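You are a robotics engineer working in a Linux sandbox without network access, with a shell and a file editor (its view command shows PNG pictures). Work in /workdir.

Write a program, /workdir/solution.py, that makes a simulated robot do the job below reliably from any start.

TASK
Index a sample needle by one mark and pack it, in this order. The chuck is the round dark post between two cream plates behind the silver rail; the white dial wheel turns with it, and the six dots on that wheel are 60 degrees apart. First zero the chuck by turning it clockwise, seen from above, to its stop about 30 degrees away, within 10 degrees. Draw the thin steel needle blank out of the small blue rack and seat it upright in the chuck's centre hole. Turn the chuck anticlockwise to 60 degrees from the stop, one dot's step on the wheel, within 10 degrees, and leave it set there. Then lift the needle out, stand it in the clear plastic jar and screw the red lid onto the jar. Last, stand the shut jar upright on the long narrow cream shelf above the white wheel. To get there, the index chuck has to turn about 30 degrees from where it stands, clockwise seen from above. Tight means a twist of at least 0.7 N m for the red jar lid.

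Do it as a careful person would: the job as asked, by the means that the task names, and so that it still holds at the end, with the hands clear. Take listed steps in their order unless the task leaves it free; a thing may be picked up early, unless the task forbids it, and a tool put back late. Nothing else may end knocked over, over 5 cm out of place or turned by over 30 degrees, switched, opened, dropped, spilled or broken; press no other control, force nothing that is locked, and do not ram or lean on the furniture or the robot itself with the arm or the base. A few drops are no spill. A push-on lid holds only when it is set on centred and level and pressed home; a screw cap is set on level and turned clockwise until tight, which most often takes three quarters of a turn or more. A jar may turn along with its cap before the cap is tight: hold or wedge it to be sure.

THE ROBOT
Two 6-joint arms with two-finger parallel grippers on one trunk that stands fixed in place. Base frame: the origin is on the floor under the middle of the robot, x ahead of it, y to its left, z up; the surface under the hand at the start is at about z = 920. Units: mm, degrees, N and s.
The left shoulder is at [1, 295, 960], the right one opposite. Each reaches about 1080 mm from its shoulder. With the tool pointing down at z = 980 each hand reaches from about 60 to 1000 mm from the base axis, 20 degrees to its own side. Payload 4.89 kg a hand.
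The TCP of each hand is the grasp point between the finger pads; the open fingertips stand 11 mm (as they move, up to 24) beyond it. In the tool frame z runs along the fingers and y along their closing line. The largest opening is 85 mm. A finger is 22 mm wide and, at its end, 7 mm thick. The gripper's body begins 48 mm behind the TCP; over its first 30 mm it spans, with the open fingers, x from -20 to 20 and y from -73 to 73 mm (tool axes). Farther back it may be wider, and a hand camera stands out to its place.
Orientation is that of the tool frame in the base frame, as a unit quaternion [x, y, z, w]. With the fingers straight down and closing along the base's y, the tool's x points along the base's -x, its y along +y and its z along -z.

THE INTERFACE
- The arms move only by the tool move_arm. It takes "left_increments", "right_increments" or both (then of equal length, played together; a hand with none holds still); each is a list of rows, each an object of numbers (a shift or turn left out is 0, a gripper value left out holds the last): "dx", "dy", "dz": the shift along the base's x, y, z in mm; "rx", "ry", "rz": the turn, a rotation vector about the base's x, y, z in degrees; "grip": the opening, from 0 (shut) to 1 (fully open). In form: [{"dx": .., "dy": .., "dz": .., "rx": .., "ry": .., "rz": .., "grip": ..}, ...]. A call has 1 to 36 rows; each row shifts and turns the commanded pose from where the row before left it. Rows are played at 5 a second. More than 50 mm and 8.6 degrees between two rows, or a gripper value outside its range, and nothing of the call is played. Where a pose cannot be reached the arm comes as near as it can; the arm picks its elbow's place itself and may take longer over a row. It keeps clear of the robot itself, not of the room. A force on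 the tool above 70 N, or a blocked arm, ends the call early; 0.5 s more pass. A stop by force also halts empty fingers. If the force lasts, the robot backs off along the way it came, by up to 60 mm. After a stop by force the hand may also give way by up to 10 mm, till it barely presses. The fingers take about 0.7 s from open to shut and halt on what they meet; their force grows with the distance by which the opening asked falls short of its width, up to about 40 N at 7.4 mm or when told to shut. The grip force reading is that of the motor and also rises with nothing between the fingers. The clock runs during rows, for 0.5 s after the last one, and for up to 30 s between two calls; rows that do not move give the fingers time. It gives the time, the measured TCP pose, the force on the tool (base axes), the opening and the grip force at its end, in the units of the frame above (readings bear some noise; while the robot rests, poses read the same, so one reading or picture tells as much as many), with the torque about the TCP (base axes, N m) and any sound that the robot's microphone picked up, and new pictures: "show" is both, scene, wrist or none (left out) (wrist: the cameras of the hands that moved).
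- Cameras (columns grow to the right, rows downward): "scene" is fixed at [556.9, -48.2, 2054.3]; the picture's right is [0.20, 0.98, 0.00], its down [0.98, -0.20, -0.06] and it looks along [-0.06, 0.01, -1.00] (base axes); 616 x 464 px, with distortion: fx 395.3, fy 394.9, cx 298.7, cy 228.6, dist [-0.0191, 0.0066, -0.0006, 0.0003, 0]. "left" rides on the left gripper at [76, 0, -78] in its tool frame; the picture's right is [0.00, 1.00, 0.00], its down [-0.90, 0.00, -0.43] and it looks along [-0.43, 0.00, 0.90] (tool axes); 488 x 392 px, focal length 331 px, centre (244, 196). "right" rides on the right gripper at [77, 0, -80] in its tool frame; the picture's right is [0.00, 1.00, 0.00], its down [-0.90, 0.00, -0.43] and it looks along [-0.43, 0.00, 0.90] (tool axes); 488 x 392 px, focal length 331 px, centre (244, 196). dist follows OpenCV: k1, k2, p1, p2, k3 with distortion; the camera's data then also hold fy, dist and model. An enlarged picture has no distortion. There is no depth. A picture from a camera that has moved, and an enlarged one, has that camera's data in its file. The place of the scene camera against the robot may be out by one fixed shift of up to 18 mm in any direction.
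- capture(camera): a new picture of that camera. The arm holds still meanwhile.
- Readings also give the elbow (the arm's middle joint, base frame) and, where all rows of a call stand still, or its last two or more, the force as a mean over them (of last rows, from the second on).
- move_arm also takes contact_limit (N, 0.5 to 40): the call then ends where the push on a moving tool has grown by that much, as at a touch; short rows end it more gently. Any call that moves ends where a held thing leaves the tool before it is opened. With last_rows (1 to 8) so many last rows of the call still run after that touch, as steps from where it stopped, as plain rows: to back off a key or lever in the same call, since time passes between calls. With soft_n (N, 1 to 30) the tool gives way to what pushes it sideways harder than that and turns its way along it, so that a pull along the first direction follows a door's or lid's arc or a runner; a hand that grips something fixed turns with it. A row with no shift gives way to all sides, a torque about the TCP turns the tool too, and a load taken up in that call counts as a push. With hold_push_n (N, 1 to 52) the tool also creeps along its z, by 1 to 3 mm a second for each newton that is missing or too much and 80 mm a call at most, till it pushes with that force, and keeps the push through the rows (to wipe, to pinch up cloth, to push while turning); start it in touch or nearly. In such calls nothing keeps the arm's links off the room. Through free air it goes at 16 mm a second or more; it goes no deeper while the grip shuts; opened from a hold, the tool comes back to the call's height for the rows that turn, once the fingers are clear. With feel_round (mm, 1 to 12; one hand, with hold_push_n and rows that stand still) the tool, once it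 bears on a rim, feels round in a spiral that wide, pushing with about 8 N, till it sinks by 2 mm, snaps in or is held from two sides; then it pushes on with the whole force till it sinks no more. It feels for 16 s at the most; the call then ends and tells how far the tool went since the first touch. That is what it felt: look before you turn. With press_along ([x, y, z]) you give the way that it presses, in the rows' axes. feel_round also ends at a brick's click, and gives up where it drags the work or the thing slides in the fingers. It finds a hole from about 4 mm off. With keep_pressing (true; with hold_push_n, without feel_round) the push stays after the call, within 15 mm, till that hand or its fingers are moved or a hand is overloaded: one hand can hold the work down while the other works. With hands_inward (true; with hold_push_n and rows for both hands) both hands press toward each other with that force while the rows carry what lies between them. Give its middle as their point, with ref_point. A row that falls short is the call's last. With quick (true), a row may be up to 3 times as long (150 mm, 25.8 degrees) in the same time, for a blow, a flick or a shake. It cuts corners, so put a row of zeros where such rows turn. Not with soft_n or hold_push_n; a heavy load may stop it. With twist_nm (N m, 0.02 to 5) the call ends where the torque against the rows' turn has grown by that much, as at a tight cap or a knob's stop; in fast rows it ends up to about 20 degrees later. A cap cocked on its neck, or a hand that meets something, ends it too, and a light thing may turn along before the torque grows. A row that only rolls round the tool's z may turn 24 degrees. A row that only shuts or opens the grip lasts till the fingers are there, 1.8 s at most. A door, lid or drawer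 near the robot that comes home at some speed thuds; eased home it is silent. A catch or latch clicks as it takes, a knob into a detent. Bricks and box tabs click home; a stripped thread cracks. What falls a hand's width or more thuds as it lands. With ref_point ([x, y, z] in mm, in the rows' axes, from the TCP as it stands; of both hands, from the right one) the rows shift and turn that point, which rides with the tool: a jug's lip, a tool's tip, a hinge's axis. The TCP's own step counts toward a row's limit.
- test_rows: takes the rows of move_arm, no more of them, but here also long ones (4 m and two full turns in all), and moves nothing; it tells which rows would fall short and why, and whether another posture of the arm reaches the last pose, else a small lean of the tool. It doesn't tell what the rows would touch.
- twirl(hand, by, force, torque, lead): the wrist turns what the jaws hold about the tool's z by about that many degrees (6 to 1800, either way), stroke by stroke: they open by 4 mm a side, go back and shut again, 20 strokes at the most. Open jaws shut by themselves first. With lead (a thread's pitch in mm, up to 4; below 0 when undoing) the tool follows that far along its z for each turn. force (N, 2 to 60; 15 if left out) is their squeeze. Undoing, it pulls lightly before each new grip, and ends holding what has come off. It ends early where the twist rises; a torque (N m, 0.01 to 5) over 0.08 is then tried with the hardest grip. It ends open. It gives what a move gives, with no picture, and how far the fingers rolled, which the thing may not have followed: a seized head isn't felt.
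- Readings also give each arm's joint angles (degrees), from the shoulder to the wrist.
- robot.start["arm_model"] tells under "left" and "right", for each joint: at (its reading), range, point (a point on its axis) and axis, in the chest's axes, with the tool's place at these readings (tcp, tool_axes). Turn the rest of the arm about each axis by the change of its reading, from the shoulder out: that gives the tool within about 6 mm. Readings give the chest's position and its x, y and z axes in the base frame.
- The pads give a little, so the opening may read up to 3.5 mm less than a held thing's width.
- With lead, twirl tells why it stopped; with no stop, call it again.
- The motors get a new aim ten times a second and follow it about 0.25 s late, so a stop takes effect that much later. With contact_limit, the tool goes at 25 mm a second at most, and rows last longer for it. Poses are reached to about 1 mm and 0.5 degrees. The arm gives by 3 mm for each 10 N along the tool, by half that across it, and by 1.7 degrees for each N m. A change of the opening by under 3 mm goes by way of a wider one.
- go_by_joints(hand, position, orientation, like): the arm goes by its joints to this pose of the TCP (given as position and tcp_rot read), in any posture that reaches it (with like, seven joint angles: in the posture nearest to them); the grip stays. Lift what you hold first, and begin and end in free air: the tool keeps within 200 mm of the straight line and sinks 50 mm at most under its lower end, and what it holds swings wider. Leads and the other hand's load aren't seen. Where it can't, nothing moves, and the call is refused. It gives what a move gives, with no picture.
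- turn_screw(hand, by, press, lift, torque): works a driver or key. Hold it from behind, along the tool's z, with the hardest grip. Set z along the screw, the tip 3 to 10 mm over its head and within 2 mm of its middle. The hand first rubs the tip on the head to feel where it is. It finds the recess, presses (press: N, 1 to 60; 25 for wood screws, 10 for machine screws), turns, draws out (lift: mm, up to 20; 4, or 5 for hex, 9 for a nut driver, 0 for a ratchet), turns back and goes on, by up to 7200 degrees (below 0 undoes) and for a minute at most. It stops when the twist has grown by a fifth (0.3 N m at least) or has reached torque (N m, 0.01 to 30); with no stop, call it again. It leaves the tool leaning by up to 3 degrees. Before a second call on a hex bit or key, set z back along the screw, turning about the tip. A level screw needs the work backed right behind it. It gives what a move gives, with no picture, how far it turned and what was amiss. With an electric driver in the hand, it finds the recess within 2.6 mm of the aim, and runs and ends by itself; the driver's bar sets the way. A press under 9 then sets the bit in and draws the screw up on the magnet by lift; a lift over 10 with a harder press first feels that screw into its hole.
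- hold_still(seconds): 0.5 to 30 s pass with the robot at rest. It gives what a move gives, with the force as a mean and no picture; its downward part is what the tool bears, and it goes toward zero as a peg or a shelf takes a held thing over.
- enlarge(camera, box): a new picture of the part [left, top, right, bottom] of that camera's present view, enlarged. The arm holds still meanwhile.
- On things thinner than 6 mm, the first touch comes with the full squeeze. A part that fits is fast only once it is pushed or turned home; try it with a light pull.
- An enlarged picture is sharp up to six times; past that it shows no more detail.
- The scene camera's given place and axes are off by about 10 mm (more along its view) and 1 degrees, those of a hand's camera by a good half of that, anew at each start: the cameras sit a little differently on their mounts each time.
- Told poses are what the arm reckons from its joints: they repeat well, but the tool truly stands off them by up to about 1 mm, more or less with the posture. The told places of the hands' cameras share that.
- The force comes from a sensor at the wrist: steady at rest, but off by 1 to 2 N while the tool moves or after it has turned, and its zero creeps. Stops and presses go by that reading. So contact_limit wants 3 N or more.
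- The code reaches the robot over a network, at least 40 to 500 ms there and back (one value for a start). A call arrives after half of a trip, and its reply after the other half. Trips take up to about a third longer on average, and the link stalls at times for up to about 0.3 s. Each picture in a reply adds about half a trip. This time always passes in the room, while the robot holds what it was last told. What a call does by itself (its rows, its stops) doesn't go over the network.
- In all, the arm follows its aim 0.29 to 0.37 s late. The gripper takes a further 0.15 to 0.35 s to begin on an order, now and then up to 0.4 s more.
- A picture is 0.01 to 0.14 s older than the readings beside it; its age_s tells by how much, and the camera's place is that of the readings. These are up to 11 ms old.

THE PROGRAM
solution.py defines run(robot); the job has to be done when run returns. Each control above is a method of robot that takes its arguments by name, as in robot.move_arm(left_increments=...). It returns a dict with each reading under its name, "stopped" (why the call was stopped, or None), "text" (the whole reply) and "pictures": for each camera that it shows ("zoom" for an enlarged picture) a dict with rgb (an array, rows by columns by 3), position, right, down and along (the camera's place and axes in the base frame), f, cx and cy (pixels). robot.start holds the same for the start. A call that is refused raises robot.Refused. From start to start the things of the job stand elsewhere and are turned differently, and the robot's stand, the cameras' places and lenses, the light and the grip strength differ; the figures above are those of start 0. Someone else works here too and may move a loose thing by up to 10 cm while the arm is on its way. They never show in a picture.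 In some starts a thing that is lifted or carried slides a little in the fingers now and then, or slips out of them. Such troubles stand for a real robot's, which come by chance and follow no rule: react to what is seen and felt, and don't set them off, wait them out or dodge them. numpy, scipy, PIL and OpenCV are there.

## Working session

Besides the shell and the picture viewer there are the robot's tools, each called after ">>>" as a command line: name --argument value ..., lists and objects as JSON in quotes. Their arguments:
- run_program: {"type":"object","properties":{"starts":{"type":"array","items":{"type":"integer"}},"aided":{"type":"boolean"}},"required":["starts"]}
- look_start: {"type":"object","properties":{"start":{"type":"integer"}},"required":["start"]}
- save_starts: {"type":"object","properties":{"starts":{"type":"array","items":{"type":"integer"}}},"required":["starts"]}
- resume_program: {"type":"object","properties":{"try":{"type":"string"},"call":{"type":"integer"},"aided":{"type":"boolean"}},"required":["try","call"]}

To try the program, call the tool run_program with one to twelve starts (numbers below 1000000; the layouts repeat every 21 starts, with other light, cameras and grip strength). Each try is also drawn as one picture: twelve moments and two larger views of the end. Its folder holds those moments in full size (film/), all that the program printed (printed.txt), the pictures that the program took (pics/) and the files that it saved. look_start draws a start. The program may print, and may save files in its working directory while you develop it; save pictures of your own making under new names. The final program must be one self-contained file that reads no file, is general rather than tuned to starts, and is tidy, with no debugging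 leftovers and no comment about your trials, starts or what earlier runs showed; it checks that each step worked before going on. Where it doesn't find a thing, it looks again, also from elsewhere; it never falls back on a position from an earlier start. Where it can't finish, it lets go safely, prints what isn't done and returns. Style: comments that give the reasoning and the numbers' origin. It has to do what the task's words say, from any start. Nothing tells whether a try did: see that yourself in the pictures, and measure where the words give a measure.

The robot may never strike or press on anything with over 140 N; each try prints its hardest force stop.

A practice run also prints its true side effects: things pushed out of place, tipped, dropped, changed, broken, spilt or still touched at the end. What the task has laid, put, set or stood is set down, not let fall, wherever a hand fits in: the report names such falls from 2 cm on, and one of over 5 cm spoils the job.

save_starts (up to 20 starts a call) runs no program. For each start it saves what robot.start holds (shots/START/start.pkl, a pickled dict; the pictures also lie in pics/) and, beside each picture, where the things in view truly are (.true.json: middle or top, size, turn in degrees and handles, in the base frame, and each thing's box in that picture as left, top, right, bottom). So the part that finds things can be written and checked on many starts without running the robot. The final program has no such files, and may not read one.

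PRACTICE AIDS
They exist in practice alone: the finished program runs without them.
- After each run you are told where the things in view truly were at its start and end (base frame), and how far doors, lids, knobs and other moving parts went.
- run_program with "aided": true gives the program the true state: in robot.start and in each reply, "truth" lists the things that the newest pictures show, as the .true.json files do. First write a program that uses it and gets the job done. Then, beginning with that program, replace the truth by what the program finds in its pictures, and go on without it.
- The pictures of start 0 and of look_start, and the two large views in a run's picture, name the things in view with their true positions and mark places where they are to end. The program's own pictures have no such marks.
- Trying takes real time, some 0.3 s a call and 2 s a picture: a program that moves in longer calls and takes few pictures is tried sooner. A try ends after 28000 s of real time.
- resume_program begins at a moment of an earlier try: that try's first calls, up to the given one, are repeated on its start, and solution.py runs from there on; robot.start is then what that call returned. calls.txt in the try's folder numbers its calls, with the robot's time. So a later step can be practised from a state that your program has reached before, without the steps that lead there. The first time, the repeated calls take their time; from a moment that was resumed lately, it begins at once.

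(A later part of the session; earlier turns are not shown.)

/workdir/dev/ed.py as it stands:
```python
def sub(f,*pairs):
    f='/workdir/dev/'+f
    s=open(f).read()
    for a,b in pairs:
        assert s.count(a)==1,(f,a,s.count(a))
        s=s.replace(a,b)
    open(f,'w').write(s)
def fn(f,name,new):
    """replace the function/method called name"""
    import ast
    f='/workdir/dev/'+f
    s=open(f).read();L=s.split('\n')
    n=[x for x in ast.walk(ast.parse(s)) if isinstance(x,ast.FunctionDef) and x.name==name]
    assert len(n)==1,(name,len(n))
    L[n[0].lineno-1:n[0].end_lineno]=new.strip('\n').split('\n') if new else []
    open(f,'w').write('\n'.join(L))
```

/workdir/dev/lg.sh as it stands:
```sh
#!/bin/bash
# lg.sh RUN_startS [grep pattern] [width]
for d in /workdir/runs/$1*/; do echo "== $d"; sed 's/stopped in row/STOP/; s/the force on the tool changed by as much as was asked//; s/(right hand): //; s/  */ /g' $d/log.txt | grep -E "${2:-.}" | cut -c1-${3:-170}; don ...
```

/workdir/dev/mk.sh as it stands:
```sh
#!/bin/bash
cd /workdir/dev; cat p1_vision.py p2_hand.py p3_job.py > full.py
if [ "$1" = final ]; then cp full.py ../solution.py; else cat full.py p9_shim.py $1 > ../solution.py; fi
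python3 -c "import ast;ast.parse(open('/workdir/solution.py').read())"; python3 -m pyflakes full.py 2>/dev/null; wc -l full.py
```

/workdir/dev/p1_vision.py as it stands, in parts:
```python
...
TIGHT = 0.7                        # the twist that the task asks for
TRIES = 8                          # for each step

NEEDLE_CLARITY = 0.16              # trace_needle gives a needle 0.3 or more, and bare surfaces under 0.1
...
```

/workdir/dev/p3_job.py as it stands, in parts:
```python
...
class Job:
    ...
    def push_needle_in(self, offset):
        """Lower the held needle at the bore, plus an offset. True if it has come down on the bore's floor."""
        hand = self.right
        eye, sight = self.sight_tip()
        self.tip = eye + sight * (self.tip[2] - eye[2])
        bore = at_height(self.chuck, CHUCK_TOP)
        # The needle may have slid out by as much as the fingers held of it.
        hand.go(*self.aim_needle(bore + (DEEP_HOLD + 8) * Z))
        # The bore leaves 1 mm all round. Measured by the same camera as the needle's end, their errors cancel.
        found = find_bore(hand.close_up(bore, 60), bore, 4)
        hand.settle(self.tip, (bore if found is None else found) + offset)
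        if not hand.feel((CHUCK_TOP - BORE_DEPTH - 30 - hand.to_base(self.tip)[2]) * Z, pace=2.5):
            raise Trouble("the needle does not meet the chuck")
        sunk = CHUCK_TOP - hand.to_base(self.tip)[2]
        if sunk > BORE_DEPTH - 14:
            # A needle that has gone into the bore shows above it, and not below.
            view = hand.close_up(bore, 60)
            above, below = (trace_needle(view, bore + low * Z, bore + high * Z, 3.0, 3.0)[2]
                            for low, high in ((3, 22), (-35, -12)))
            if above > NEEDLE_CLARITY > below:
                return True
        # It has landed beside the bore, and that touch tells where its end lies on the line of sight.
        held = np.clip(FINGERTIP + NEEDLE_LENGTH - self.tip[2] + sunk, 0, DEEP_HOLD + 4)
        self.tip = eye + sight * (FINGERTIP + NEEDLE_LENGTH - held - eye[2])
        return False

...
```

>>> run_program --starts '[8412,8413,8414,8415,8416,8417,8418,8419,8420,10510,10504,10516]'

```text
start 8412: the program ran to its end; ended at 387 s after 193 calls; force stops 0; side effects: none; picture: runs/055_start8412/film.png
truly, at the start (base frame, mm): index chuck middle [685.0, -133.0, 1006.0], turned to 30.0 degrees (shut 0.0, open 240.0); needle blank middle [366.0, 111.0, 986.0], turned -90.0 degrees; index chuck bore top [685.0, -133.0, 1000.0], turned -60.0 degrees; needle jar middle [441.0, 9.0, 994.0], turned -31.0 degrees; narrow feed shelf top [800.0, 10.0, 1078.0], turned -90.0 degrees; blue needle rack middle [400.0, 113.0, 942.0], turned 0.0 degrees; banded card pack middle [402.0, 345.0, 957.0], turned -90.0 degrees; card holder middle [400.0, 345.0, 950.0], turned -90.0 degrees; red jar lid middle [380.0, -150.0, 927.0], turned -90.0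 degrees; needle pallet middle [711.0, -322.0, 1196.0], turned -90.0 degrees; needle pallet middle [710.0, -321.0, 1176.0], turned -90.0 degrees; white index wheel middle [654.0, 68.0, 975.0], turned to 30.0 degrees (shut 0.0, open 240.0); needle pallet middle [711.0, -323.0, 1155.0], turned -89.0 degrees; needle pallet middle [710.0, -322.0, 1135.0], turned -90.0 degrees
truly, at the end (base frame, mm): index chuck middle [685.0, -133.0, 1006.0], turned to 61.3 degrees (shut 0.0, open 240.0); needle blank middle [805.0, 11.0, 1141.0], turned 102.0 degrees; index chuck bore top [685.0, -133.0, 1000.0], turned -29.0 degrees; needle jar middle [800.0, 22.0, 1152.0], turned 22.0 degrees; blue needle rack middle [400.0, 112.0, 942.0], turned 1.0 degrees; banded card pack middle [402.0, 345.0, 957.0], turned -90.0 degrees; card holder middle [400.0, 345.0, 950.0], turned -90.0 degrees; red jar lid middle [800.0, 22.0, 1222.0], turned -115.0 degrees; white index wheel middle [654.0, 68.0, 975.0], turned to 61.3 degrees (shut 0.0, open 240.0)
truly, parts that move: index chuck turns from 0 (shut) to 240 (open) degrees: 30 at the start, 0.3 to 61.3 on the way, 61.3 at the end; white index wheel turns from 0 (shut) to 240 (open) degrees: 30 at the start, 0.3 to 61.3 on the way, 61.3 at the end

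start 8413: the program ran to its end; ended at 374 s after 186 calls; force stops 0; side effects: none; picture: runs/055_start8413/film.png
truly, at the start (base frame, mm): index chuck middle [685.0, -133.0, 1006.0], turned to 30.0 degrees (shut 0.0, open 240.0); needle blank middle [366.0, 117.0, 986.0], turned -90.0 degrees; index chuck bore top [685.0, -133.0, 1000.0], turned -60.0 degrees; needle jar middle [359.0, 29.0, 994.0], turned -105.0 degrees; narrow feed shelf top [800.0, 10.0, 1078.0], turned -90.0 degrees; blue needle rack middle [400.0, 119.0, 942.0], turned 0.0 degrees; banded card pack middle [402.0, 345.0, 957.0], turned -90.0 degrees; red jar lid middle [380.0, -150.0, 927.0], turned -90.0 degrees; white index wheel middle [654.0, 68.0, 975.0], turned to 30.0 degrees (shut 0.0, open 240.0); needle pallet middle [711.0, -322.0, 1196.0], turned -90.0 degrees; card holder middle [400.0, 345.0, 950.0], turned -90.0 degrees; needle pallet middle [710.0, -321.0, 1176.0], turned -91.0 degrees; needle pallet middle [711.0, -323.0, 1155.0], turned -90.0 degrees; needle pallet middle [710.0, -322.0, 1135.0], turned -90.0 degrees
truly, at the end (base frame, mm): index chuck middle [685.0, -133.0, 1006.0], turned to 60.0 degrees (shut 0.0, open 240.0); needle blank middle [789.0, 15.0, 1141.0], turned -11.0 degrees; index chuck bore top [685.0, -133.0, 1000.0], turned -30.0 degrees; needle jar middle [799.0, 22.0, 1152.0], turned -56.0 degrees; blue needle rack middle [400.0, 119.0, 942.0], turned 0.0 degrees; banded card pack middle [402.0, 345.0, 957.0], turned -90.0 degrees; card holder middle [400.0, 345.0, 950.0], turned -90.0 degrees; red jar lid middle [799.0, 22.0, 1222.0], turned -105.0 degrees; white index wheel middle [654.0, 68.0, 975.0],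 turned to 60.0 degrees (shut 0.0, open 240.0)
truly, parts that move: index chuck turns from 0 (shut) to 240 (open) degrees: 30 at the start, 0.1 to 60 on the way, 60 at the end; white index wheel turns from 0 (shut) to 240 (open) degrees: 30 at the start, 0.1 to 60 on the way, 60 at the end

start 8414: the program ran to its end; ended at 765 s after 423 calls; force stops 0; side effects: none; picture: runs/055_start8414/film.png
truly, at the start (base frame, mm): index chuck middle [685.0, -133.0, 1006.0], turned to 30.0 degrees (shut 0.0, open 240.0); needle blank middle [440.0, 148.0, 986.0], turned -90.0 degrees; index chuck bore top [685.0, -133.0, 1000.0], turned -60.0 degrees; needle jar middle [452.0, -60.0, 994.0], turned 2.0 degrees; narrow feed shelf top [800.0, 10.0, 1078.0], turned -90.0 degrees; blue needle rack middle [474.0, 150.0, 942.0], turned 0.0 degrees; red jar lid middle [380.0, -150.0, 927.0], turned -90.0 degrees; needle pallet middle [711.0, -322.0, 1196.0], turned -90.0 degrees; needle pallet middle [710.0, -321.0, 1176.0], turned -90.0 degrees; banded card pack middle [402.0, 345.0, 957.0], turned -90.0 degrees; white index wheel middle [654.0, 68.0, 975.0], turned to 30.0 degrees (shut 0.0, open 240.0); needle pallet middle [711.0, -323.0, 1155.0], turned -89.0 degrees; needle pallet middle [710.0, -322.0, 1135.0], turned -90.0 degrees
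truly, at the end (base frame, mm): index chuck middle [685.0, -133.0, 1006.0], turned to 60.3 degrees (shut 0.0, open 240.0); needle blank middle [807.0, 32.0, 1141.0], turned 0.0 degrees; index chuck bore top [685.0, -133.0, 1000.0], turned -30.0 degrees; needle jar middle [801.0, 25.0, 1152.0], turned 80.0 degrees; narrow feed shelf top [800.0, 10.0, 1078.0], turned -90.0 degrees; banded card pack middle [402.0, 345.0, 957.0], turned -90.0 degrees; blue needle rack middle [474.0, 150.0, 942.0], turned 0.0 degrees; card holder middle [400.0, 345.0, 950.0], turned -90.0 degrees; red jar lid middle [801.0, 25.0, 1222.0], turned -97.0 degrees; white index wheel middle [654.0, 68.0, 975.0], turned to 60.3 degrees (shut 0.0, open 240.0)
truly, parts that move: index chuck turns from 0 (shut) to 240 (open) degrees: 30 at the start, 0.2 to 60.3 on the way, 60.3 at the end; white index wheel turns from 0 (shut) to 240 (open) degrees: 30 at the start, 0.2 to 60.3 on the way, 60.3 at the end

start 8415: the program ran to its end; ended at 358 s after 184 calls; force stops 0; side effects: none; picture: runs/055_start8415/film.png
truly, at the start (base frame, mm): index chuck middle [685.0, -133.0, 1006.0], turned to 30.0 degrees (shut 0.0, open 240.0); needle blank middle [366.0, 116.0, 986.0], turned -90.0 degrees; index chuck bore top [685.0, -133.0, 1000.0], turned -60.0 degrees; needle jar middle [311.0, 25.0, 994.0], turned 172.0 degrees; narrow feed shelf top [800.0, 10.0, 1078.0], turned -90.0 degrees; needle pallet middle [711.0, -322.0, 1196.0], turned -90.0 degrees; needle pallet middle [710.0, -321.0, 1176.0], turned -91.0 degrees; needle pallet middle [711.0, -323.0, 1155.0], turned -90.0 degrees; needle pallet middle [710.0, -322.0, 1135.0], turned -90.0 degrees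; needle pallet middle [711.0, -321.0, 1114.0], turned -91.0 degrees; red jar lid middle [380.0, -150.0, 927.0], turned -90.0 degrees; needle pallet middle [710.0, -323.0, 1094.0], turned -90.0 degrees; needle pallet middle [711.0, -322.0, 1073.0], turned -90.0 degrees; needle pallet middle [710.0, -321.0, 1053.0], turned -91.0 degrees; blue needle rack middle [400.0, 118.0, 942.0], turned 0.0 degrees; needle pallet middle [711.0, -323.0, 1033.0], turned -90.0 degrees
truly, at the end (base frame, mm): index chuck middle [685.0, -133.0, 1006.0], turned to 60.6 degrees (shut 0.0, open 240.0); needle blank middle [807.0, 29.0, 1141.0], turned -12.0 degrees; index chuck bore top [685.0, -133.0, 1000.0], turned -29.0 degrees; needle jar middle [799.0, 22.0, 1152.0], turned -140.0 degrees; narrow feed shelf top [800.0, 10.0, 1078.0], turned -90.0 degrees; blue needle rack middle [400.0, 118.0, 942.0], turned 0.0 degrees; banded card pack middle [402.0, 345.0, 957.0], turned -90.0 degrees; card holder middle [400.0, 345.0, 950.0], turned -90.0 degrees; red jar lid middle [799.0, 22.0, 1222.0], turned -108.0 degrees; white index wheel middle [654.0, 68.0, 975.0], turned to 60.6 degrees (shut 0.0, open 240.0)
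truly, parts that move: index chuck turns from 0 (shut) to 240 (open) degrees: 30 at the start, 0.3 to 60.6 on the way, 60.6 at the end; white index wheel turns from 0 (shut) to 240 (open) degrees: 30 at the start, 0.3 to 60.6 on the way, 60.6 at the end

start 8416: the program ran to its end; ended at 380 s after 183 calls; force stops 0; side effects: none; picture: runs/055_start8416/film.png
truly, at the start (base frame, mm): index chuck middle [685.0, -183.0, 1006.0], turned to 30.0 degrees (shut 0.0, open 240.0); needle blank middle [366.0, 141.0, 986.0], turned -90.0 degrees; index chuck bore top [685.0, -183.0, 1000.0], turned -60.0 degrees; needle jar middle [462.0, -142.0, 994.0], turned -65.0 degrees; narrow feed shelf top [800.0, -40.0, 1078.0], turned -90.0 degrees; blue needle rack middle [400.0, 143.0, 942.0], turned 0.0 degrees; needle pallet middle [711.0, -372.0, 1196.0], turned -90.0 degrees; banded card pack middle [402.0, 295.0, 957.0], turned -90.0 degrees; needle pallet middle [710.0, -371.0, 1176.0], turned -91.0 degrees; needle pallet middle [711.0, -373.0, 1155.0], turned -90.0 degrees; white index wheel middle [654.0, 18.0, 975.0], turned to 30.0 degrees (shut 0.0, open 240.0); card holder middle [400.0, 295.0, 950.0], turned -90.0 degrees; needle pallet middle [710.0, -372.0, 1135.0], turned -90.0 degrees; needle pallet middle [711.0, -371.0, 1114.0], turned -91.0 degrees; red jar lid middle [380.0, -200.0, 927.0], turned -90.0 degrees; needle pallet middle [710.0, -373.0, 1094.0], turned -90.0 degrees
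truly, at the end (base frame, mm): index chuck middle [685.0, -183.0, 1006.0], turned to 59.9 degrees (shut 0.0, open 240.0); needle blank middle [800.0, -36.0, 1141.0], turned 107.0 degrees; index chuck bore top [685.0, -183.0, 1000.0], turned -30.0 degrees; needle jar middle [805.0, -26.0, 1152.0], turned 4.0 degrees; narrow feed shelf top [800.0, -40.0, 1078.0], turned -90.0 degrees; blue needle rack middle [400.0, 142.0, 942.0], turned 1.0 degrees; banded card pack middle [402.0, 295.0, 957.0], turned -90.0 degrees; white index wheel middle [654.0, 18.0, 975.0], turned to 59.9 degrees (shut 0.0, open 240.0); red jar lid middle [805.0, -26.0, 1222.0], turned -113.0 degrees; card holder middle [400.0, 295.0, 950.0], turned -90.0 degrees
truly, parts that move: index chuck turns from 0 (shut) to 240 (open) degrees: 30 at the start, 0.2 to 59.9 on the way, 59.9 at the end; white index wheel turns from 0 (shut) to 240 (open) degrees: 30 at the start, 0.2 to 59.9 on the way, 59.9 at the end

start 8417: the program ran to its end; ended at 364 s after 183 calls; force stops 0; side effects: none; picture: runs/055_start8417/film.png
truly, at the start (base frame, mm): index chuck middle [685.0, -133.0, 1006.0], turned to 30.0 degrees (shut 0.0, open 240.0); needle blank middle [366.0, 105.0, 986.0], turned -90.0 degrees; index chuck bore top [685.0, -133.0, 1000.0], turned -60.0 degrees; needle jar middle [464.0, -107.0, 994.0], turned -134.0 degrees; narrow feed shelf top [800.0, 10.0, 1078.0], turned -90.0 degrees; blue needle rack middle [400.0, 107.0, 942.0], turned 0.0 degrees; needle pallet middle [711.0, -322.0, 1196.0], turned -90.0 degrees; needle pallet middle [710.0, -321.0, 1176.0], turned -90.0 degrees; needle pallet middle [711.0, -323.0, 1155.0], turned -89.0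 degrees; needle pallet middle [710.0, -322.0, 1135.0], turned -90.0 degrees; needle pallet middle [711.0, -321.0, 1114.0], turned -91.0 degrees; white index wheel middle [654.0, 68.0, 975.0], turned to 30.0 degrees (shut 0.0, open 240.0); red jar lid middle [380.0, -150.0, 927.0], turned -90.0 degrees; needle pallet middle [710.0, -323.0, 1094.0], turned -90.0 degrees; banded card pack middle [402.0, 345.0, 957.0], turned -90.0 degrees; needle pallet middle [711.0, -322.0, 1073.0], turned -90.0 degrees
truly, at the end (base frame, mm): index chuck middle [685.0, -133.0, 1006.0], turned to 60.6 degrees (shut 0.0, open 240.0); needle blank middle [788.0, 16.0, 1141.0], turned 103.0 degrees; index chuck bore top [685.0, -133.0, 1000.0], turned -29.0 degrees; needle jar middle [798.0, 21.0, 1152.0], turned -62.0 degrees; blue needle rack middle [401.0, 107.0, 942.0], turned 0.0 degrees; banded card pack middle [402.0, 345.0, 957.0], turned -90.0 degrees; card holder middle [400.0, 345.0, 950.0], turned -90.0 degrees; red jar lid middle [798.0, 21.0, 1222.0], turned -89.0 degrees; white index wheel middle [654.0, 68.0, 975.0], turned to 60.6 degrees (shut 0.0, open 240.0)
truly, parts that move: index chuck turns from 0 (shut) to 240 (open) degrees: 30 at the start, 0.2 to 60.6 on the way, 60.6 at the end; white index wheel turns from 0 (shut) to 240 (open) degrees: 30 at the start, 0.2 to 60.6 on the way, 60.6 at the end

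start 8418: the program ran to its end; ended at 445 s after 209 calls; force stops 0; side effects: none; picture: runs/055_start8418/film.png
truly, at the start (base frame, mm): index chuck middle [735.0, -183.0, 1006.0], turned to 30.0 degrees (shut 0.0, open 240.0); needle blank middle [416.0, 174.0, 986.0], turned -90.0 degrees; index chuck bore top [735.0, -183.0, 1000.0], turned -60.0 degrees; needle jar middle [399.0, 15.0, 994.0], turned 65.0 degrees; narrow feed shelf top [850.0, -40.0, 1078.0], turned -90.0 degrees; blue needle rack middle [450.0, 176.0, 942.0], turned 0.0 degrees; banded card pack middle [452.0, 295.0, 957.0], turned -90.0 degrees; card holder middle [450.0, 295.0, 950.0], turned -90.0 degrees; red jar lid middle [430.0, -200.0, 927.0], turned -90.0 degrees
truly, at the end (base frame, mm): index chuck middle [735.0, -183.0, 1006.0], turned to 60.9 degrees (shut 0.0, open 240.0); needle blank middle [844.0, -26.0, 1141.0], turned -16.0 degrees; index chuck bore top [735.0, -183.0, 1000.0], turned -29.0 degrees; needle jar middle [853.0, -24.0, 1152.0], turned 103.0 degrees; narrow feed shelf top [850.0, -40.0, 1078.0], turned -90.0 degrees; blue needle rack middle [448.0, 177.0, 942.0], turned -2.0 degrees; banded card pack middle [452.0, 295.0, 957.0], turned -90.0 degrees
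truly, parts that move: index chuck turns from 0 (shut) to 240 (open) degrees: 30 at the start, 0.4 to 60.9 on the way, 60.9 at the end; white index wheel turns from 0 (shut) to 240 (open) degrees: 30 at the start, 0.4 to 60.9 on the way, 60.9 at the end

start 8419: the program ran to its end; ended at 363 s after 185 calls; force stops 0; side effects: none; picture: runs/055_start8419/film.png
truly, at the start (base frame, mm): index chuck middle [685.0, -133.0, 1006.0], turned to 30.0 degrees (shut 0.0, open 240.0); needle blank middle [366.0, 196.0, 986.0], turned -90.0 degrees; index chuck bore top [685.0, -133.0, 1000.0], turned -60.0 degrees; needle jar middle [309.0, 92.0, 994.0], turned -171.0 degrees; narrow feed shelf top [800.0, 10.0, 1078.0], turned -90.0 degrees; needle pallet middle [711.0, -322.0, 1196.0], turned -90.0 degrees; needle pallet middle [710.0, -321.0, 1176.0], turned -91.0 degrees; needle pallet middle [711.0, -323.0, 1155.0], turned -90.0 degrees; needle pallet middle [710.0, -322.0, 1135.0], turned -90.0 degrees; needle pallet middle [711.0, -321.0, 1114.0], turned -91.0 degrees; red jar lid middle [380.0, -150.0, 927.0], turned -90.0 degrees; needle pallet middle [710.0, -323.0, 1094.0], turned -90.0 degrees; needle pallet middle [711.0, -322.0, 1073.0], turned -90.0 degrees; needle pallet middle [710.0, -321.0, 1053.0], turned -91.0 degrees; blue needle rack middle [400.0, 198.0, 942.0], turned 0.0 degrees; needle pallet middle [711.0, -323.0, 1033.0], turned -90.0 degrees
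truly, at the end (base frame, mm): index chuck middle [685.0, -133.0, 1006.0], turned to 61.9 degrees (shut 0.0, open 240.0); needle blank middle [798.0, 17.0, 1141.0], turned -22.0 degrees; index chuck bore top [685.0, -133.0, 1000.0], turned -28.0 degrees; needle jar middle [801.0, 25.0, 1152.0], turned -131.0 degrees; banded card pack middle [402.0, 345.0, 957.0], turned -90.0 degrees; card holder middle [400.0, 345.0, 950.0], turned -90.0 degrees; blue needle rack middle [400.0, 198.0, 942.0], turned 0.0 degrees; red jar lid middle [801.0, 25.0, 1222.0], turned -122.0 degrees; white index wheel middle [654.0, 68.0, 975.0], turned to 61.9 degrees (shut 0.0, open 240.0)
truly, parts that move: index chuck turns from 0 (shut) to 240 (open) degrees: 30 at the start, 0.6 to 61.9 on the way, 61.9 at the end; white index wheel turns from 0 (shut) to 240 (open) degrees: 30 at the start, 0.6 to 61.9 on the way, 61.9 at the end

start 8420: the program ran to its end; ended at 337 s after 178 calls; force stops 0; side effects: none; picture: runs/055_start8420/film.png
truly, at the start (base frame, mm): index chuck middle [685.0, -133.0, 1006.0], turned to 30.0 degrees (shut 0.0, open 240.0); needle blank middle [366.0, 186.0, 986.0], turned -90.0 degrees; index chuck bore top [685.0, -133.0, 1000.0], turned -60.0 degrees; needle jar middle [467.0, 100.0, 994.0], turned -12.0 degrees; narrow feed shelf top [800.0, 10.0, 1078.0], turned -90.0 degrees; red jar lid middle [380.0, -150.0, 927.0], turned -90.0 degrees; blue needle rack middle [400.0, 188.0, 942.0], turned 0.0 degrees; needle pallet middle [711.0, -322.0, 1196.0], turned -90.0 degrees; needle pallet middle [710.0, -321.0, 1176.0], turned -91.0 degrees; needle pallet middle [711.0, -323.0, 1155.0], turned -90.0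 degrees; banded card pack middle [402.0, 345.0, 957.0], turned -90.0 degrees; needle pallet middle [710.0, -322.0, 1135.0], turned -90.0 degrees; needle pallet middle [711.0, -321.0, 1114.0], turned -91.0 degrees; card holder middle [400.0, 345.0, 950.0], turned -90.0 degrees; needle pallet middle [710.0, -323.0, 1094.0], turned -90.0 degrees
truly, at the end (base frame, mm): index chuck middle [685.0, -133.0, 1006.0], turned to 61.4 degrees (shut 0.0, open 240.0); needle blank middle [796.0, 37.0, 1141.0], turned 76.0 degrees; index chuck bore top [685.0, -133.0, 1000.0], turned -29.0 degrees; needle jar middle [800.0, 26.0, 1152.0], turned 32.0 degrees; narrow feed shelf top [800.0, 10.0, 1078.0], turned -90.0 degrees; banded card pack middle [402.0, 345.0, 957.0], turned -90.0 degrees; blue needle rack middle [400.0, 188.0, 942.0], turned 0.0 degrees; card holder middle [400.0, 345.0, 950.0], turned -90.0 degrees; red jar lid middle [800.0, 26.0, 1222.0], turned -107.0 degrees; white index wheel middle [654.0, 68.0, 975.0], turned to 61.4 degrees (shut 0.0, open 240.0)
truly, parts that move: index chuck turns from 0 (shut) to 240 (open) degrees: 30 at the start, 0.2 to 61.4 on the way, 61.4 at the end; white index wheel turns from 0 (shut) to 240 (open) degrees: 30 at the start, 0.2 to 61.4 on the way, 61.4 at the end

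start 10510: the program ran to its end; ended at 308 s after 172 calls; force stops 0; side effects: none; picture: runs/055_start10510/film.png
truly, at the start (base frame, mm): index chuck middle [685.0, -133.0, 1006.0], turned to 30.0 degrees (shut 0.0, open 240.0); needle blank middle [366.0, 206.0, 986.0], turned -90.0 degrees; index chuck bore top [685.0, -133.0, 1000.0], turned -60.0 degrees; needle jar middle [433.0, 55.0, 994.0], turned 176.0 degrees; narrow feed shelf top [800.0, 10.0, 1078.0], turned -90.0 degrees; blue needle rack middle [400.0, 208.0, 942.0], turned 0.0 degrees; red jar lid middle [380.0, -150.0, 927.0], turned -90.0 degrees; banded card pack middle [402.0, 345.0, 957.0], turned -90.0 degrees; needle pallet middle [711.0, -322.0, 1196.0], turned -90.0 degrees; white index wheel middle [654.0, 68.0, 975.0], turned to 30.0 degrees (shut 0.0, open 240.0); card holder middle [400.0, 345.0, 950.0], turned -90.0 degrees; needle pallet middle [710.0, -321.0, 1176.0], turned -91.0 degrees; needle pallet middle [711.0, -323.0, 1155.0], turned -90.0 degrees; needle pallet middle [710.0, -322.0, 1135.0], turned -90.0 degrees; needle pallet middle [711.0, -321.0, 1114.0], turned -91.0 degrees
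truly, at the end (base frame, mm): index chuck middle [685.0, -133.0, 1006.0], turned to 60.6 degrees (shut 0.0, open 240.0); needle blank middle [811.0, 20.0, 1141.0], turned -22.0 degrees; index chuck bore top [685.0, -133.0, 1000.0], turned -29.0 degrees; needle jar middle [801.0, 17.0, 1152.0], turned -143.0 degrees; narrow feed shelf top [800.0, 10.0, 1078.0], turned -90.0 degrees; banded card pack middle [402.0, 345.0, 957.0], turned -90.0 degrees; card holder middle [400.0, 345.0, 950.0], turned -90.0 degrees; blue needle rack middle [401.0, 207.0, 942.0], turned 1.0 degrees; red jar lid middle [801.0, 17.0, 1222.0], turned -121.0 degrees; white index wheel middle [654.0, 68.0, 975.0], turned to 60.6 degrees (shut 0.0, open 240.0)
truly, parts that move: index chuck turns from 0 (shut) to 240 (open) degrees: 30 at the start, 0.3 to 60.6 on the way, 60.6 at the end; white index wheel turns from 0 (shut) to 240 (open) degrees: 30 at the start, 0.3 to 60.6 on the way, 60.6 at the end

start 10504: the program ran to its end; ended at 333 s after 171 calls; force stops 0; side effects: none; picture: runs/055_start10504/film.png
truly, at the start (base frame, mm): index chuck middle [685.0, -133.0, 1006.0], turned to 30.0 degrees (shut 0.0, open 240.0); needle blank middle [366.0, 183.0, 986.0], turned -90.0 degrees; index chuck bore top [685.0, -133.0, 1000.0], turned -60.0 degrees; needle jar middle [430.0, -11.0, 994.0], turned -74.0 degrees; narrow feed shelf top [800.0, 10.0, 1078.0], turned -90.0 degrees; red jar lid middle [380.0, -150.0, 927.0], turned -90.0 degrees; blue needle rack middle [400.0, 185.0, 942.0], turned 0.0 degrees; needle pallet middle [711.0, -322.0, 1196.0], turned -90.0 degrees; needle pallet middle [710.0, -321.0, 1176.0], turned -91.0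 degrees; needle pallet middle [711.0, -323.0, 1155.0], turned -90.0 degrees; needle pallet middle [710.0, -322.0, 1135.0], turned -90.0 degrees; needle pallet middle [711.0, -321.0, 1114.0], turned -91.0 degrees; banded card pack middle [402.0, 345.0, 957.0], turned -90.0 degrees; needle pallet middle [710.0, -323.0, 1094.0], turned -90.0 degrees; needle pallet middle [711.0, -322.0, 1073.0], turned -90.0 degrees; card holder middle [400.0, 345.0, 950.0], turned -90.0 degrees
truly, at the end (base frame, mm): index chuck middle [685.0, -133.0, 1006.0], turned to 61.6 degrees (shut 0.0, open 240.0); needle blank middle [792.0, 20.0, 1141.0], turned 2.0 degrees; index chuck bore top [685.0, -133.0, 1000.0], turned -28.0 degrees; needle jar middle [802.0, 21.0, 1152.0], turned -20.0 degrees; narrow feed shelf top [800.0, 10.0, 1078.0], turned -90.0 degrees; banded card pack middle [402.0, 345.0, 957.0], turned -90.0 degrees; blue needle rack middle [400.0, 185.0, 942.0], turned 0.0 degrees; card holder middle [400.0, 345.0, 950.0], turned -90.0 degrees; red jar lid middle [802.0, 21.0, 1222.0], turned -115.0 degrees; white index wheel middle [654.0, 68.0, 975.0], turned to 61.6 degrees (shut 0.0, open 240.0)
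truly, parts that move: index chuck turns from 0 (shut) to 240 (open) degrees: 30 at the start, 0.6 to 61.6 on the way, 61.6 at the end; white index wheel turns from 0 (shut) to 240 (open) degrees: 30 at the start, 0.6 to 61.6 on the way, 61.6 at the end

start 10516: the program ran to its end; ended at 411 s after 188 calls; force stops 0; side effects: none; picture: runs/055_start10516/film.png
truly, at the start (base frame, mm): index chuck middle [685.0, -183.0, 1006.0], turned to 30.0 degrees (shut 0.0, open 240.0); needle blank middle [366.0, 141.0, 986.0], turned -90.0 degrees; index chuck bore top [685.0, -183.0, 1000.0], turned -60.0 degrees; needle jar middle [462.0, -142.0, 994.0], turned -65.0 degrees; narrow feed shelf top [800.0, -40.0, 1078.0], turned -90.0 degrees; needle pallet middle [711.0, -372.0, 1196.0], turned -90.0 degrees; needle pallet middle [710.0, -371.0, 1176.0], turned -91.0 degrees; needle pallet middle [711.0, -373.0, 1155.0], turned -90.0 degrees; needle pallet middle [710.0, -372.0, 1135.0], turned -90.0 degrees; needle pallet middle [711.0, -371.0, 1114.0], turned -91.0 degrees; needle pallet middle [710.0, -373.0, 1094.0], turned -90.0 degrees; needle pallet middle [711.0, -372.0, 1073.0], turned -90.0 degrees; blue needle rack middle [400.0, 143.0, 942.0], turned 0.0 degrees; needle pallet middle [710.0, -371.0, 1053.0], turned -91.0 degrees; needle pallet middle [711.0, -373.0, 1033.0], turned -90.0 degrees; needle pallet middle [710.0, -372.0, 1012.0], turned -90.0 degrees
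truly, at the end (base frame, mm): index chuck middle [685.0, -183.0, 1006.0], turned to 59.9 degrees (shut 0.0, open 240.0); needle blank middle [808.0, -19.0, 1141.0], turned 99.0 degrees; index chuck bore top [685.0, -183.0, 1000.0], turned -30.0 degrees; needle jar middle [800.0, -26.0, 1152.0], turned 8.0 degrees; blue needle rack middle [400.0, 143.0, 942.0], turned 0.0 degrees; banded card pack middle [402.0, 295.0, 957.0], turned -90.0 degrees; red jar lid middle [800.0, -26.0, 1222.0], turned -100.0 degrees; white index wheel middle [654.0, 18.0, 975.0], turned to 59.9 degrees (shut 0.0, open 240.0); card holder middle [400.0, 295.0, 950.0], turned -90.0 degrees
truly, parts that move: index chuck turns from 0 (shut) to 240 (open) degrees: 30 at the start, 0.1 to 59.9 on the way, 59.9 at the end; white index wheel turns from 0 (shut) to 240 (open) degrees: 30 at the start, 0.1 to 59.9 on the way, 59.9 at the end
```

```bash
cd /workdir/dev; ./lg.sh 055 'TROUBLE|heard' 170
```

```text
== /workdir/runs/055_start10504/
26 47.0s stroke>twist r [ 685.5 -126.6 1047.9] F[-0.5 0.9 0.5] Mz -0.08 o58.1 j6 119 STOP 19 the torque grew by the amount asked {'heard': 'click'}
== /workdir/runs/055_start10510/
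26 42.9s stroke>twist r [ 685.1 -126.2 1047.8] F[-0.1 0.7 0.2] Mz -0.05 o58.1 j6 118 STOP 19 the torque grew by the amount asked {'heard': 'click'}
== /workdir/runs/055_start10516/
26 54.5s stroke>twist r [ 685.2 -175.1 1047.1] F[-1.5 0.5 0.7] Mz -0.12 o58.1 j6 114 STOP 19 the torque grew by the amount asked {'heard': 'click'}
== /workdir/runs/055_start8412/
26 49.7s stroke>twist r [ 685.2 -126.3 1048.1] F[-1. -0.6 -0.8] Mz -0.04 o58.0 j6 118 STOP 19 the torque grew by the amount asked {'heard': 'click'}
!!! TROUBLE what the right hand held has slipped out
== /workdir/runs/055_start8413/
26 50.1s stroke>twist r [ 684.8 -125.4 1048. ] F[ 1.4 -0.3 -1.7] Mz -0.21 o58.1 j6 118 STOP 19 the torque grew by the amount asked {'heard': 'click'}
== /workdir/runs/055_start8414/
26 45.0s stroke>twist r [ 685. -123.4 1047.8] F[1. 0.3 0.4] Mz -0.15 o58.0 j6 118 STOP 19 the torque grew by the amount asked {'heard': 'click'}
90 151.2s stand_needle_in_jar>hover_over r [ 450.7 -113.7 1229.8] F[ 0.1 -0.4 -0.5] Mz 0.03 o0.0 j6 23 {'heard': 'thud'}
!!! TROUBLE what the right hand held has slipped out
!!! TROUBLE what the right hand held has slipped out
!!! TROUBLE what the right hand held has slipped out
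224 378.4s rescue_needle>roll_over l [ 433. -38.3 1171.4] F[-1.3 1.9 -0.2] Mz -0.06 o0.0 j6 -2 STOP 11 (left hand): the held thing left the tool {'heard': 'thud'}
!!! TROUBLE what the left hand held has slipped out
!!! TROUBLE what the right hand held has slipped out
== /workdir/runs/055_start8415/
26 47.7s stroke>twist r [ 684.8 -124.2 1047.5] F[-0.9 1.3 -0.8] Mz -0.04 o58.0 j6 119 STOP 19 the torque grew by the amount asked {'heard': 'click'}
== /workdir/runs/055_start8416/
26 52.0s stroke>twist r [ 685.3 -177. 1047.8] F[-0.2 -1.6 -0.8] Mz -0.06 o58.1 j6 114 STOP 19 the torque grew by the amount asked {'heard': 'click'}
== /workdir/runs/055_start8417/
26 48.1s stroke>twist r [ 685.3 -124.8 1048.1] F[-0.2 1.5 1.6] Mz -0.12 o58.1 j6 120 STOP 19 the torque grew by the amount asked {'heard': 'click'}
== /workdir/runs/055_start8418/
26 53.8s stroke>twist r [ 734.8 -173.9 1047.4] F[-1.8 0.2 1. ] Mz 0.01 o58.0 j6 113 STOP 19 the torque grew by the amount asked {'heard': 'click'}
!!! TROUBLE what the right hand held has slipped out
!!! TROUBLE what the right hand held has slipped out
== /workdir/runs/055_start8419/
26 47.8s stroke>twist r [ 685.4 -125.6 1047.9] F[-0.4 0.1 0.2] Mz -0.03 o58.0 j6 118 STOP 18 the torque grew by the amount asked {'heard': 'click'}
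== /workdir/runs/055_start8420/
26 46.9s stroke>twist r [ 685.5 -124.7 1047.7] F[-1. 0.5 0. ] Mz -0.08 o58.0 j6 118 STOP 18 the torque grew by the amount asked {'heard': 'click'}
```

```bash
cd /workdir/dev; for d in ../runs/055*; do grep -h -A3 'push_needle_in>feel' $d/log.txt | grep -o '0\.[0-9]*) $' | tr '\n' ' '; echo; done; grep -B4 TROUBLE ../runs/055_start841[248]/log.txt -h | cut -c1-210
```

```text
0.58)  0.13)  
0.62)  0.07)  
0.48)  0.06)  
0.49)  0.09)  
0.65)  0.12)  
0.48)  0.06)  
0.62)  0.12)  
0.65)  0.16)  
0.64)  0.07)  
0.63)  0.07)  
0.50)  0.09)  
0.64)  0.06)  
44 76.9s draw_needle>pinch_needle r [ 367.8 108.3 1041.5] F[0. 0.1 0.5] Mz 0.01 o23.9 j6 91  
45 79.0s pinch_needle>grip r [ 367.9 108.4 1041.6] F[-0.1 0.7 0.2] Mz 0.01 o3.2 j6 91  
46 81.3s seat_needle>draw_needle r [ 370. 105.9 1106.7] F[ 0.2 -0.2 -0.6] Mz 0.01 o0.0 j6 90 stopped in row 8 (right hand): the held thing left the tool 
47 83.2s draw_needle>release r [ 369.4 105.6 1105.2] F[-0.1 0.1 -0.5] Mz 0.0 o8.1 j6 90  
!!! TROUBLE what the right hand held has slipped out
--
88 146.0s pinch_needle>grip r [ 679.6 -132. 1128.8] F[0.2 0.5 0. ] Mz -0.01 o3.1 j6 29  
89 149.7s stand_needle_in_jar>draw_needle r [ 464.7 -131.7 1230.3] F[ 0.2 -0.6 -0.3] Mz 0.0 o3.1 j6 36  
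90 151.2s stand_needle_in_jar>hover_over r [ 450.7 -113.7 1229.8] F[ 0.1 -0.4 -0.5] Mz 0.03 o0.0 j6 23  {'heard': 'thud'}
91 153.0s hover_over>release r [ 450.7 -113.7 1229.9] F[-0.2 0.1 -0.1] Mz 0.02 o7.9 j6 23  
!!! TROUBLE what the right hand held has slipped out
--
142 233.7s rescue_needle>pick_up_needle r [381.6 -62.4 946.2] F[-0.4 0.5 0.1] Mz 0.0 o3.1 j6 84  
   = pick_up_needle ([ 6.2 0. 25.5] 35.16 1.00)
143 235.8s rescue_needle>roll_over r [ 381.9 -61.7 1067.8] F[-0.7 -0.3 0. ] Mz 0.08 o0.0 j6 83 stopped in row 8 (right hand): the held thing left the tool 
144 237.5s roll_over>release r [ 381.7 -61.8 1066.8] F[-0.4 -0.1 0.2] Mz 0.0 o7.9 j6 83  
!!! TROUBLE what the right hand held has slipped out
--
178 292.5s rescue_needle>pick_up_needle r [382.6 -61.9 946.3] F[-0.2 -0.6 0.7] Mz 0.04 o3.1 j6 84  
   = pick_up_needle ([ 6.3 0. 27.3] 35.58 1.00)
179 294.6s rescue_needle>roll_over r [ 383.8 -61.5 1060.5] F[ 0.1 -0.9 -0.5] Mz 0.04 o0.0 j6 84 stopped in row 8 (right hand): the held thing left the tool 
180 296.3s roll_over>release r [ 383. -61.7 1058.9] F[-1. -0.2 0.2] Mz 0.07 o7.9 j6 84  
!!! TROUBLE what the right hand held has slipped out
--
222 373.8s rescue_needle>roll_over r [ 411.6 -72.1 1369.1] F[-0.2 -0.2 -1.3] Mz 0.06 o12.0 j6 -15  
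223 375.1s roll_over>grip l [ 432.7 -38.7 1170. ] F[-0.5 0.5 -1.5] Mz 0.05 o2.9 j6 -73  
224 378.4s rescue_needle>roll_over l [ 433. -38.3 1171.4] F[-1.3 1.9 -0.2] Mz -0.06 o0.0 j6 -2 stopped in row 11 (left hand): the held thing left the tool {'heard': 'thud'}
225 380.0s roll_over>release l [ 433. -38.3 1171.4] F[-1.4 1.6 -0.4] Mz -0.04 o7.9 j6 -2  
!!! TROUBLE what the left hand held has slipped out
--
274 463.2s rescue_needle>pick_up_needle r [ 307.5 -157.2 946.3] F[0.7 0.2 0.8] Mz -0.05 o3.1 j6 -10  
   = pick_up_needle ([-22.4 -0. 14.4] -34.40 1.00)
275 465.8s rescue_needle>roll_over r [ 307.2 -157.4 1141.5] F[ 0.3 0.4 -0.7] Mz -0.01 o0.0 j6 -10 stopped in row 11 (right hand): the held thing left the tool 
276 467.7s roll_over>release r [ 307.1 -157.3 1140.9] F[ 0.3 0.3 -0.5] Mz -0.04 o7.9 j6 -10  
!!! TROUBLE what the right hand held has slipped out
--
44 84.2s draw_needle>pinch_needle r [ 417.8 173. 1041.6] F[-0.3 0.3 -0.5] Mz 0.0 o24.4 j6 2  
45 86.2s pinch_needle>grip r [ 417.8 173. 1041.7] F[-0.3 0.2 -0.4] Mz 0.01 o3.1 j6 2  
46 89.0s seat_needle>draw_needle r [ 418.2 173.7 1168.2] F[ 0.9 1. -1.2] Mz 0.0 o0.0 j6 2 stopped in row 10 (right hand): the held thing left the tool 
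47 91.1s draw_needle>release r [ 416.8 173. 1165.1] F[-0.1 0.2 -0.3] Mz 0.0 o8.0 j6 2  
!!! TROUBLE what the right hand held has slipped out
--
59 111.8s draw_needle>pinch_needle r [ 406.4 188.5 1041.2] F[0. 0.2 0.6] Mz 0.01 o23.9 j6 6  
60 114.0s pinch_needle>grip r [ 406.3 188.6 1041.3] F[-0.4 0.4 0.6] Mz 0.01 o3.1 j6 6  
61 117.1s seat_needle>draw_needle r [ 411.2 181.8 1213.6] F[ 0.2 -0.1 0.1] Mz 0.0 o0.0 j6 5 stopped in row 11 (right hand): the held thing left the tool 
62 119.2s draw_needle>release r [ 411.1 181.9 1212.7] F[-0.7 -0.2 0.6] Mz 0.02 o8.0 j6 5  
!!! TROUBLE what the right hand held has slipped out
```

```bash
cd /workdir/dev; python3 - <<'EOF'
from ed import *
sub('p3_job.py',("if above > NEEDLE_CLARITY > below:","if above > max(NEEDLE_CLARITY, 2 * below):"))
sub('p1_vision.py',("TRIES = 8                          #","TRIES = 12                         #"))
EOF
./mk.sh; for r in 020 025 033 034 047 055; do for d in ../runs/${r}_*; do grep -B2 'slipped out' $d/log.txt 2>/dev/null | grep ' o0.0 ' | awk -v d=${d##*/} '{print d, $0}' | cut -c1-125; done; done; for d in ../runs/049*; do echo $d $(wc -l < $d/calls.txt); done
```

```text
1421 full.py
020_start2005 82 164.3s hover_over>search r [ 371.6 0.4 1309.3] F[ 0.2 -0.2 0. ] Mz -0.01 o0.0 j6 38  {'heard': 'thud, thud'}
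025_start2108 43 73.4s seat_needle>sight_tip r [ 501.8 -48.3 1230.8] F[-1. 0.7 1. ] Mz 0.02 o0.0 j6 14 stopped in row 8 (righ
025_start2112 78 150.0s take_needle_from_chuck>draw_needle r [ 686. -133. 1177.3] F[ 0.2 0.1 -0.7] Mz -0.01 o0.0 j6 28 stoppe
033_start4203 40 76.1s seat_needle>draw_needle r [ 420.2 93.6 1123.3] F[0.1 0.4 0.1] Mz 0.0 o0.0 j6 -3 stopped in row 8 (righ
047_start2108 46 76.1s seat_needle>draw_needle r [ 404.4 143.4 1111.3] F[-0.5 -0.5 -0.1] Mz -0.01 o0.0 j6 1 stopped in row 8 
047_start2112 84 155.9s stand_needle_in_jar>draw_needle r [ 679.9 -131. 1178.9] F[ 0.9 -0.5 -0.5] Mz 0.02 o0.0 j6 29 stopped 
047_start4218 85 188.4s stand_needle_in_jar>draw_needle r [ 737.5 -190.4 1172.2] F[ 0.2 -0.1 0. ] Mz 0.01 o0.0 j6 22 stopped 
047_start4218 107 234.5s stand_needle_in_jar>draw_needle r [ 737.5 -184.3 1179.5] F[ 2. 0.7 -1.3] Mz 0.01 o0.0 j6 23 stopped 
055_start8412 46 81.3s seat_needle>draw_needle r [ 370. 105.9 1106.7] F[ 0.2 -0.2 -0.6] Mz 0.01 o0.0 j6 90 stopped in row 8 (
055_start8414 90 151.2s stand_needle_in_jar>hover_over r [ 450.7 -113.7 1229.8] F[ 0.1 -0.4 -0.5] Mz 0.03 o0.0 j6 23  {'heard
055_start8414 143 235.8s rescue_needle>roll_over r [ 381.9 -61.7 1067.8] F[-0.7 -0.3 0. ] Mz 0.08 o0.0 j6 83 stopped in row 8
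055_start8414 179 294.6s rescue_needle>roll_over r [ 383.8 -61.5 1060.5] F[ 0.1 -0.9 -0.5] Mz 0.04 o0.0 j6 84 stopped in row 
055_start8414 224 378.4s rescue_needle>roll_over l [ 433. -38.3 1171.4] F[-1.3 1.9 -0.2] Mz -0.06 o0.0 j6 -2 stopped in row 1
055_start8414 275 465.8s rescue_needle>roll_over r [ 307.2 -157.4 1141.5] F[ 0.3 0.4 -0.7] Mz -0.01 o0.0 j6 -10 stopped in ro
055_start8418 46 89.0s seat_needle>draw_needle r [ 418.2 173.7 1168.2] F[ 0.9 1. -1.2] Mz 0.0 o0.0 j6 2 stopped in row 10 (ri
055_start8418 61 117.1s seat_needle>draw_needle r [ 411.2 181.8 1213.6] F[ 0.2 -0.1 0.1] Mz 0.0 o0.0 j6 5 stopped in row 11 (
../runs/049_start8400 174
../runs/049_start8401 178
../runs/049_start8402 200
../runs/049_start8403 176
../runs/049_start8404 194
../runs/049_start8405 196
../runs/049_start8406 170
../runs/049_start8407 185
../runs/049_start8408 171
../runs/049_start8409 245
../runs/049_start8410 222
../runs/049_start8411 185
```

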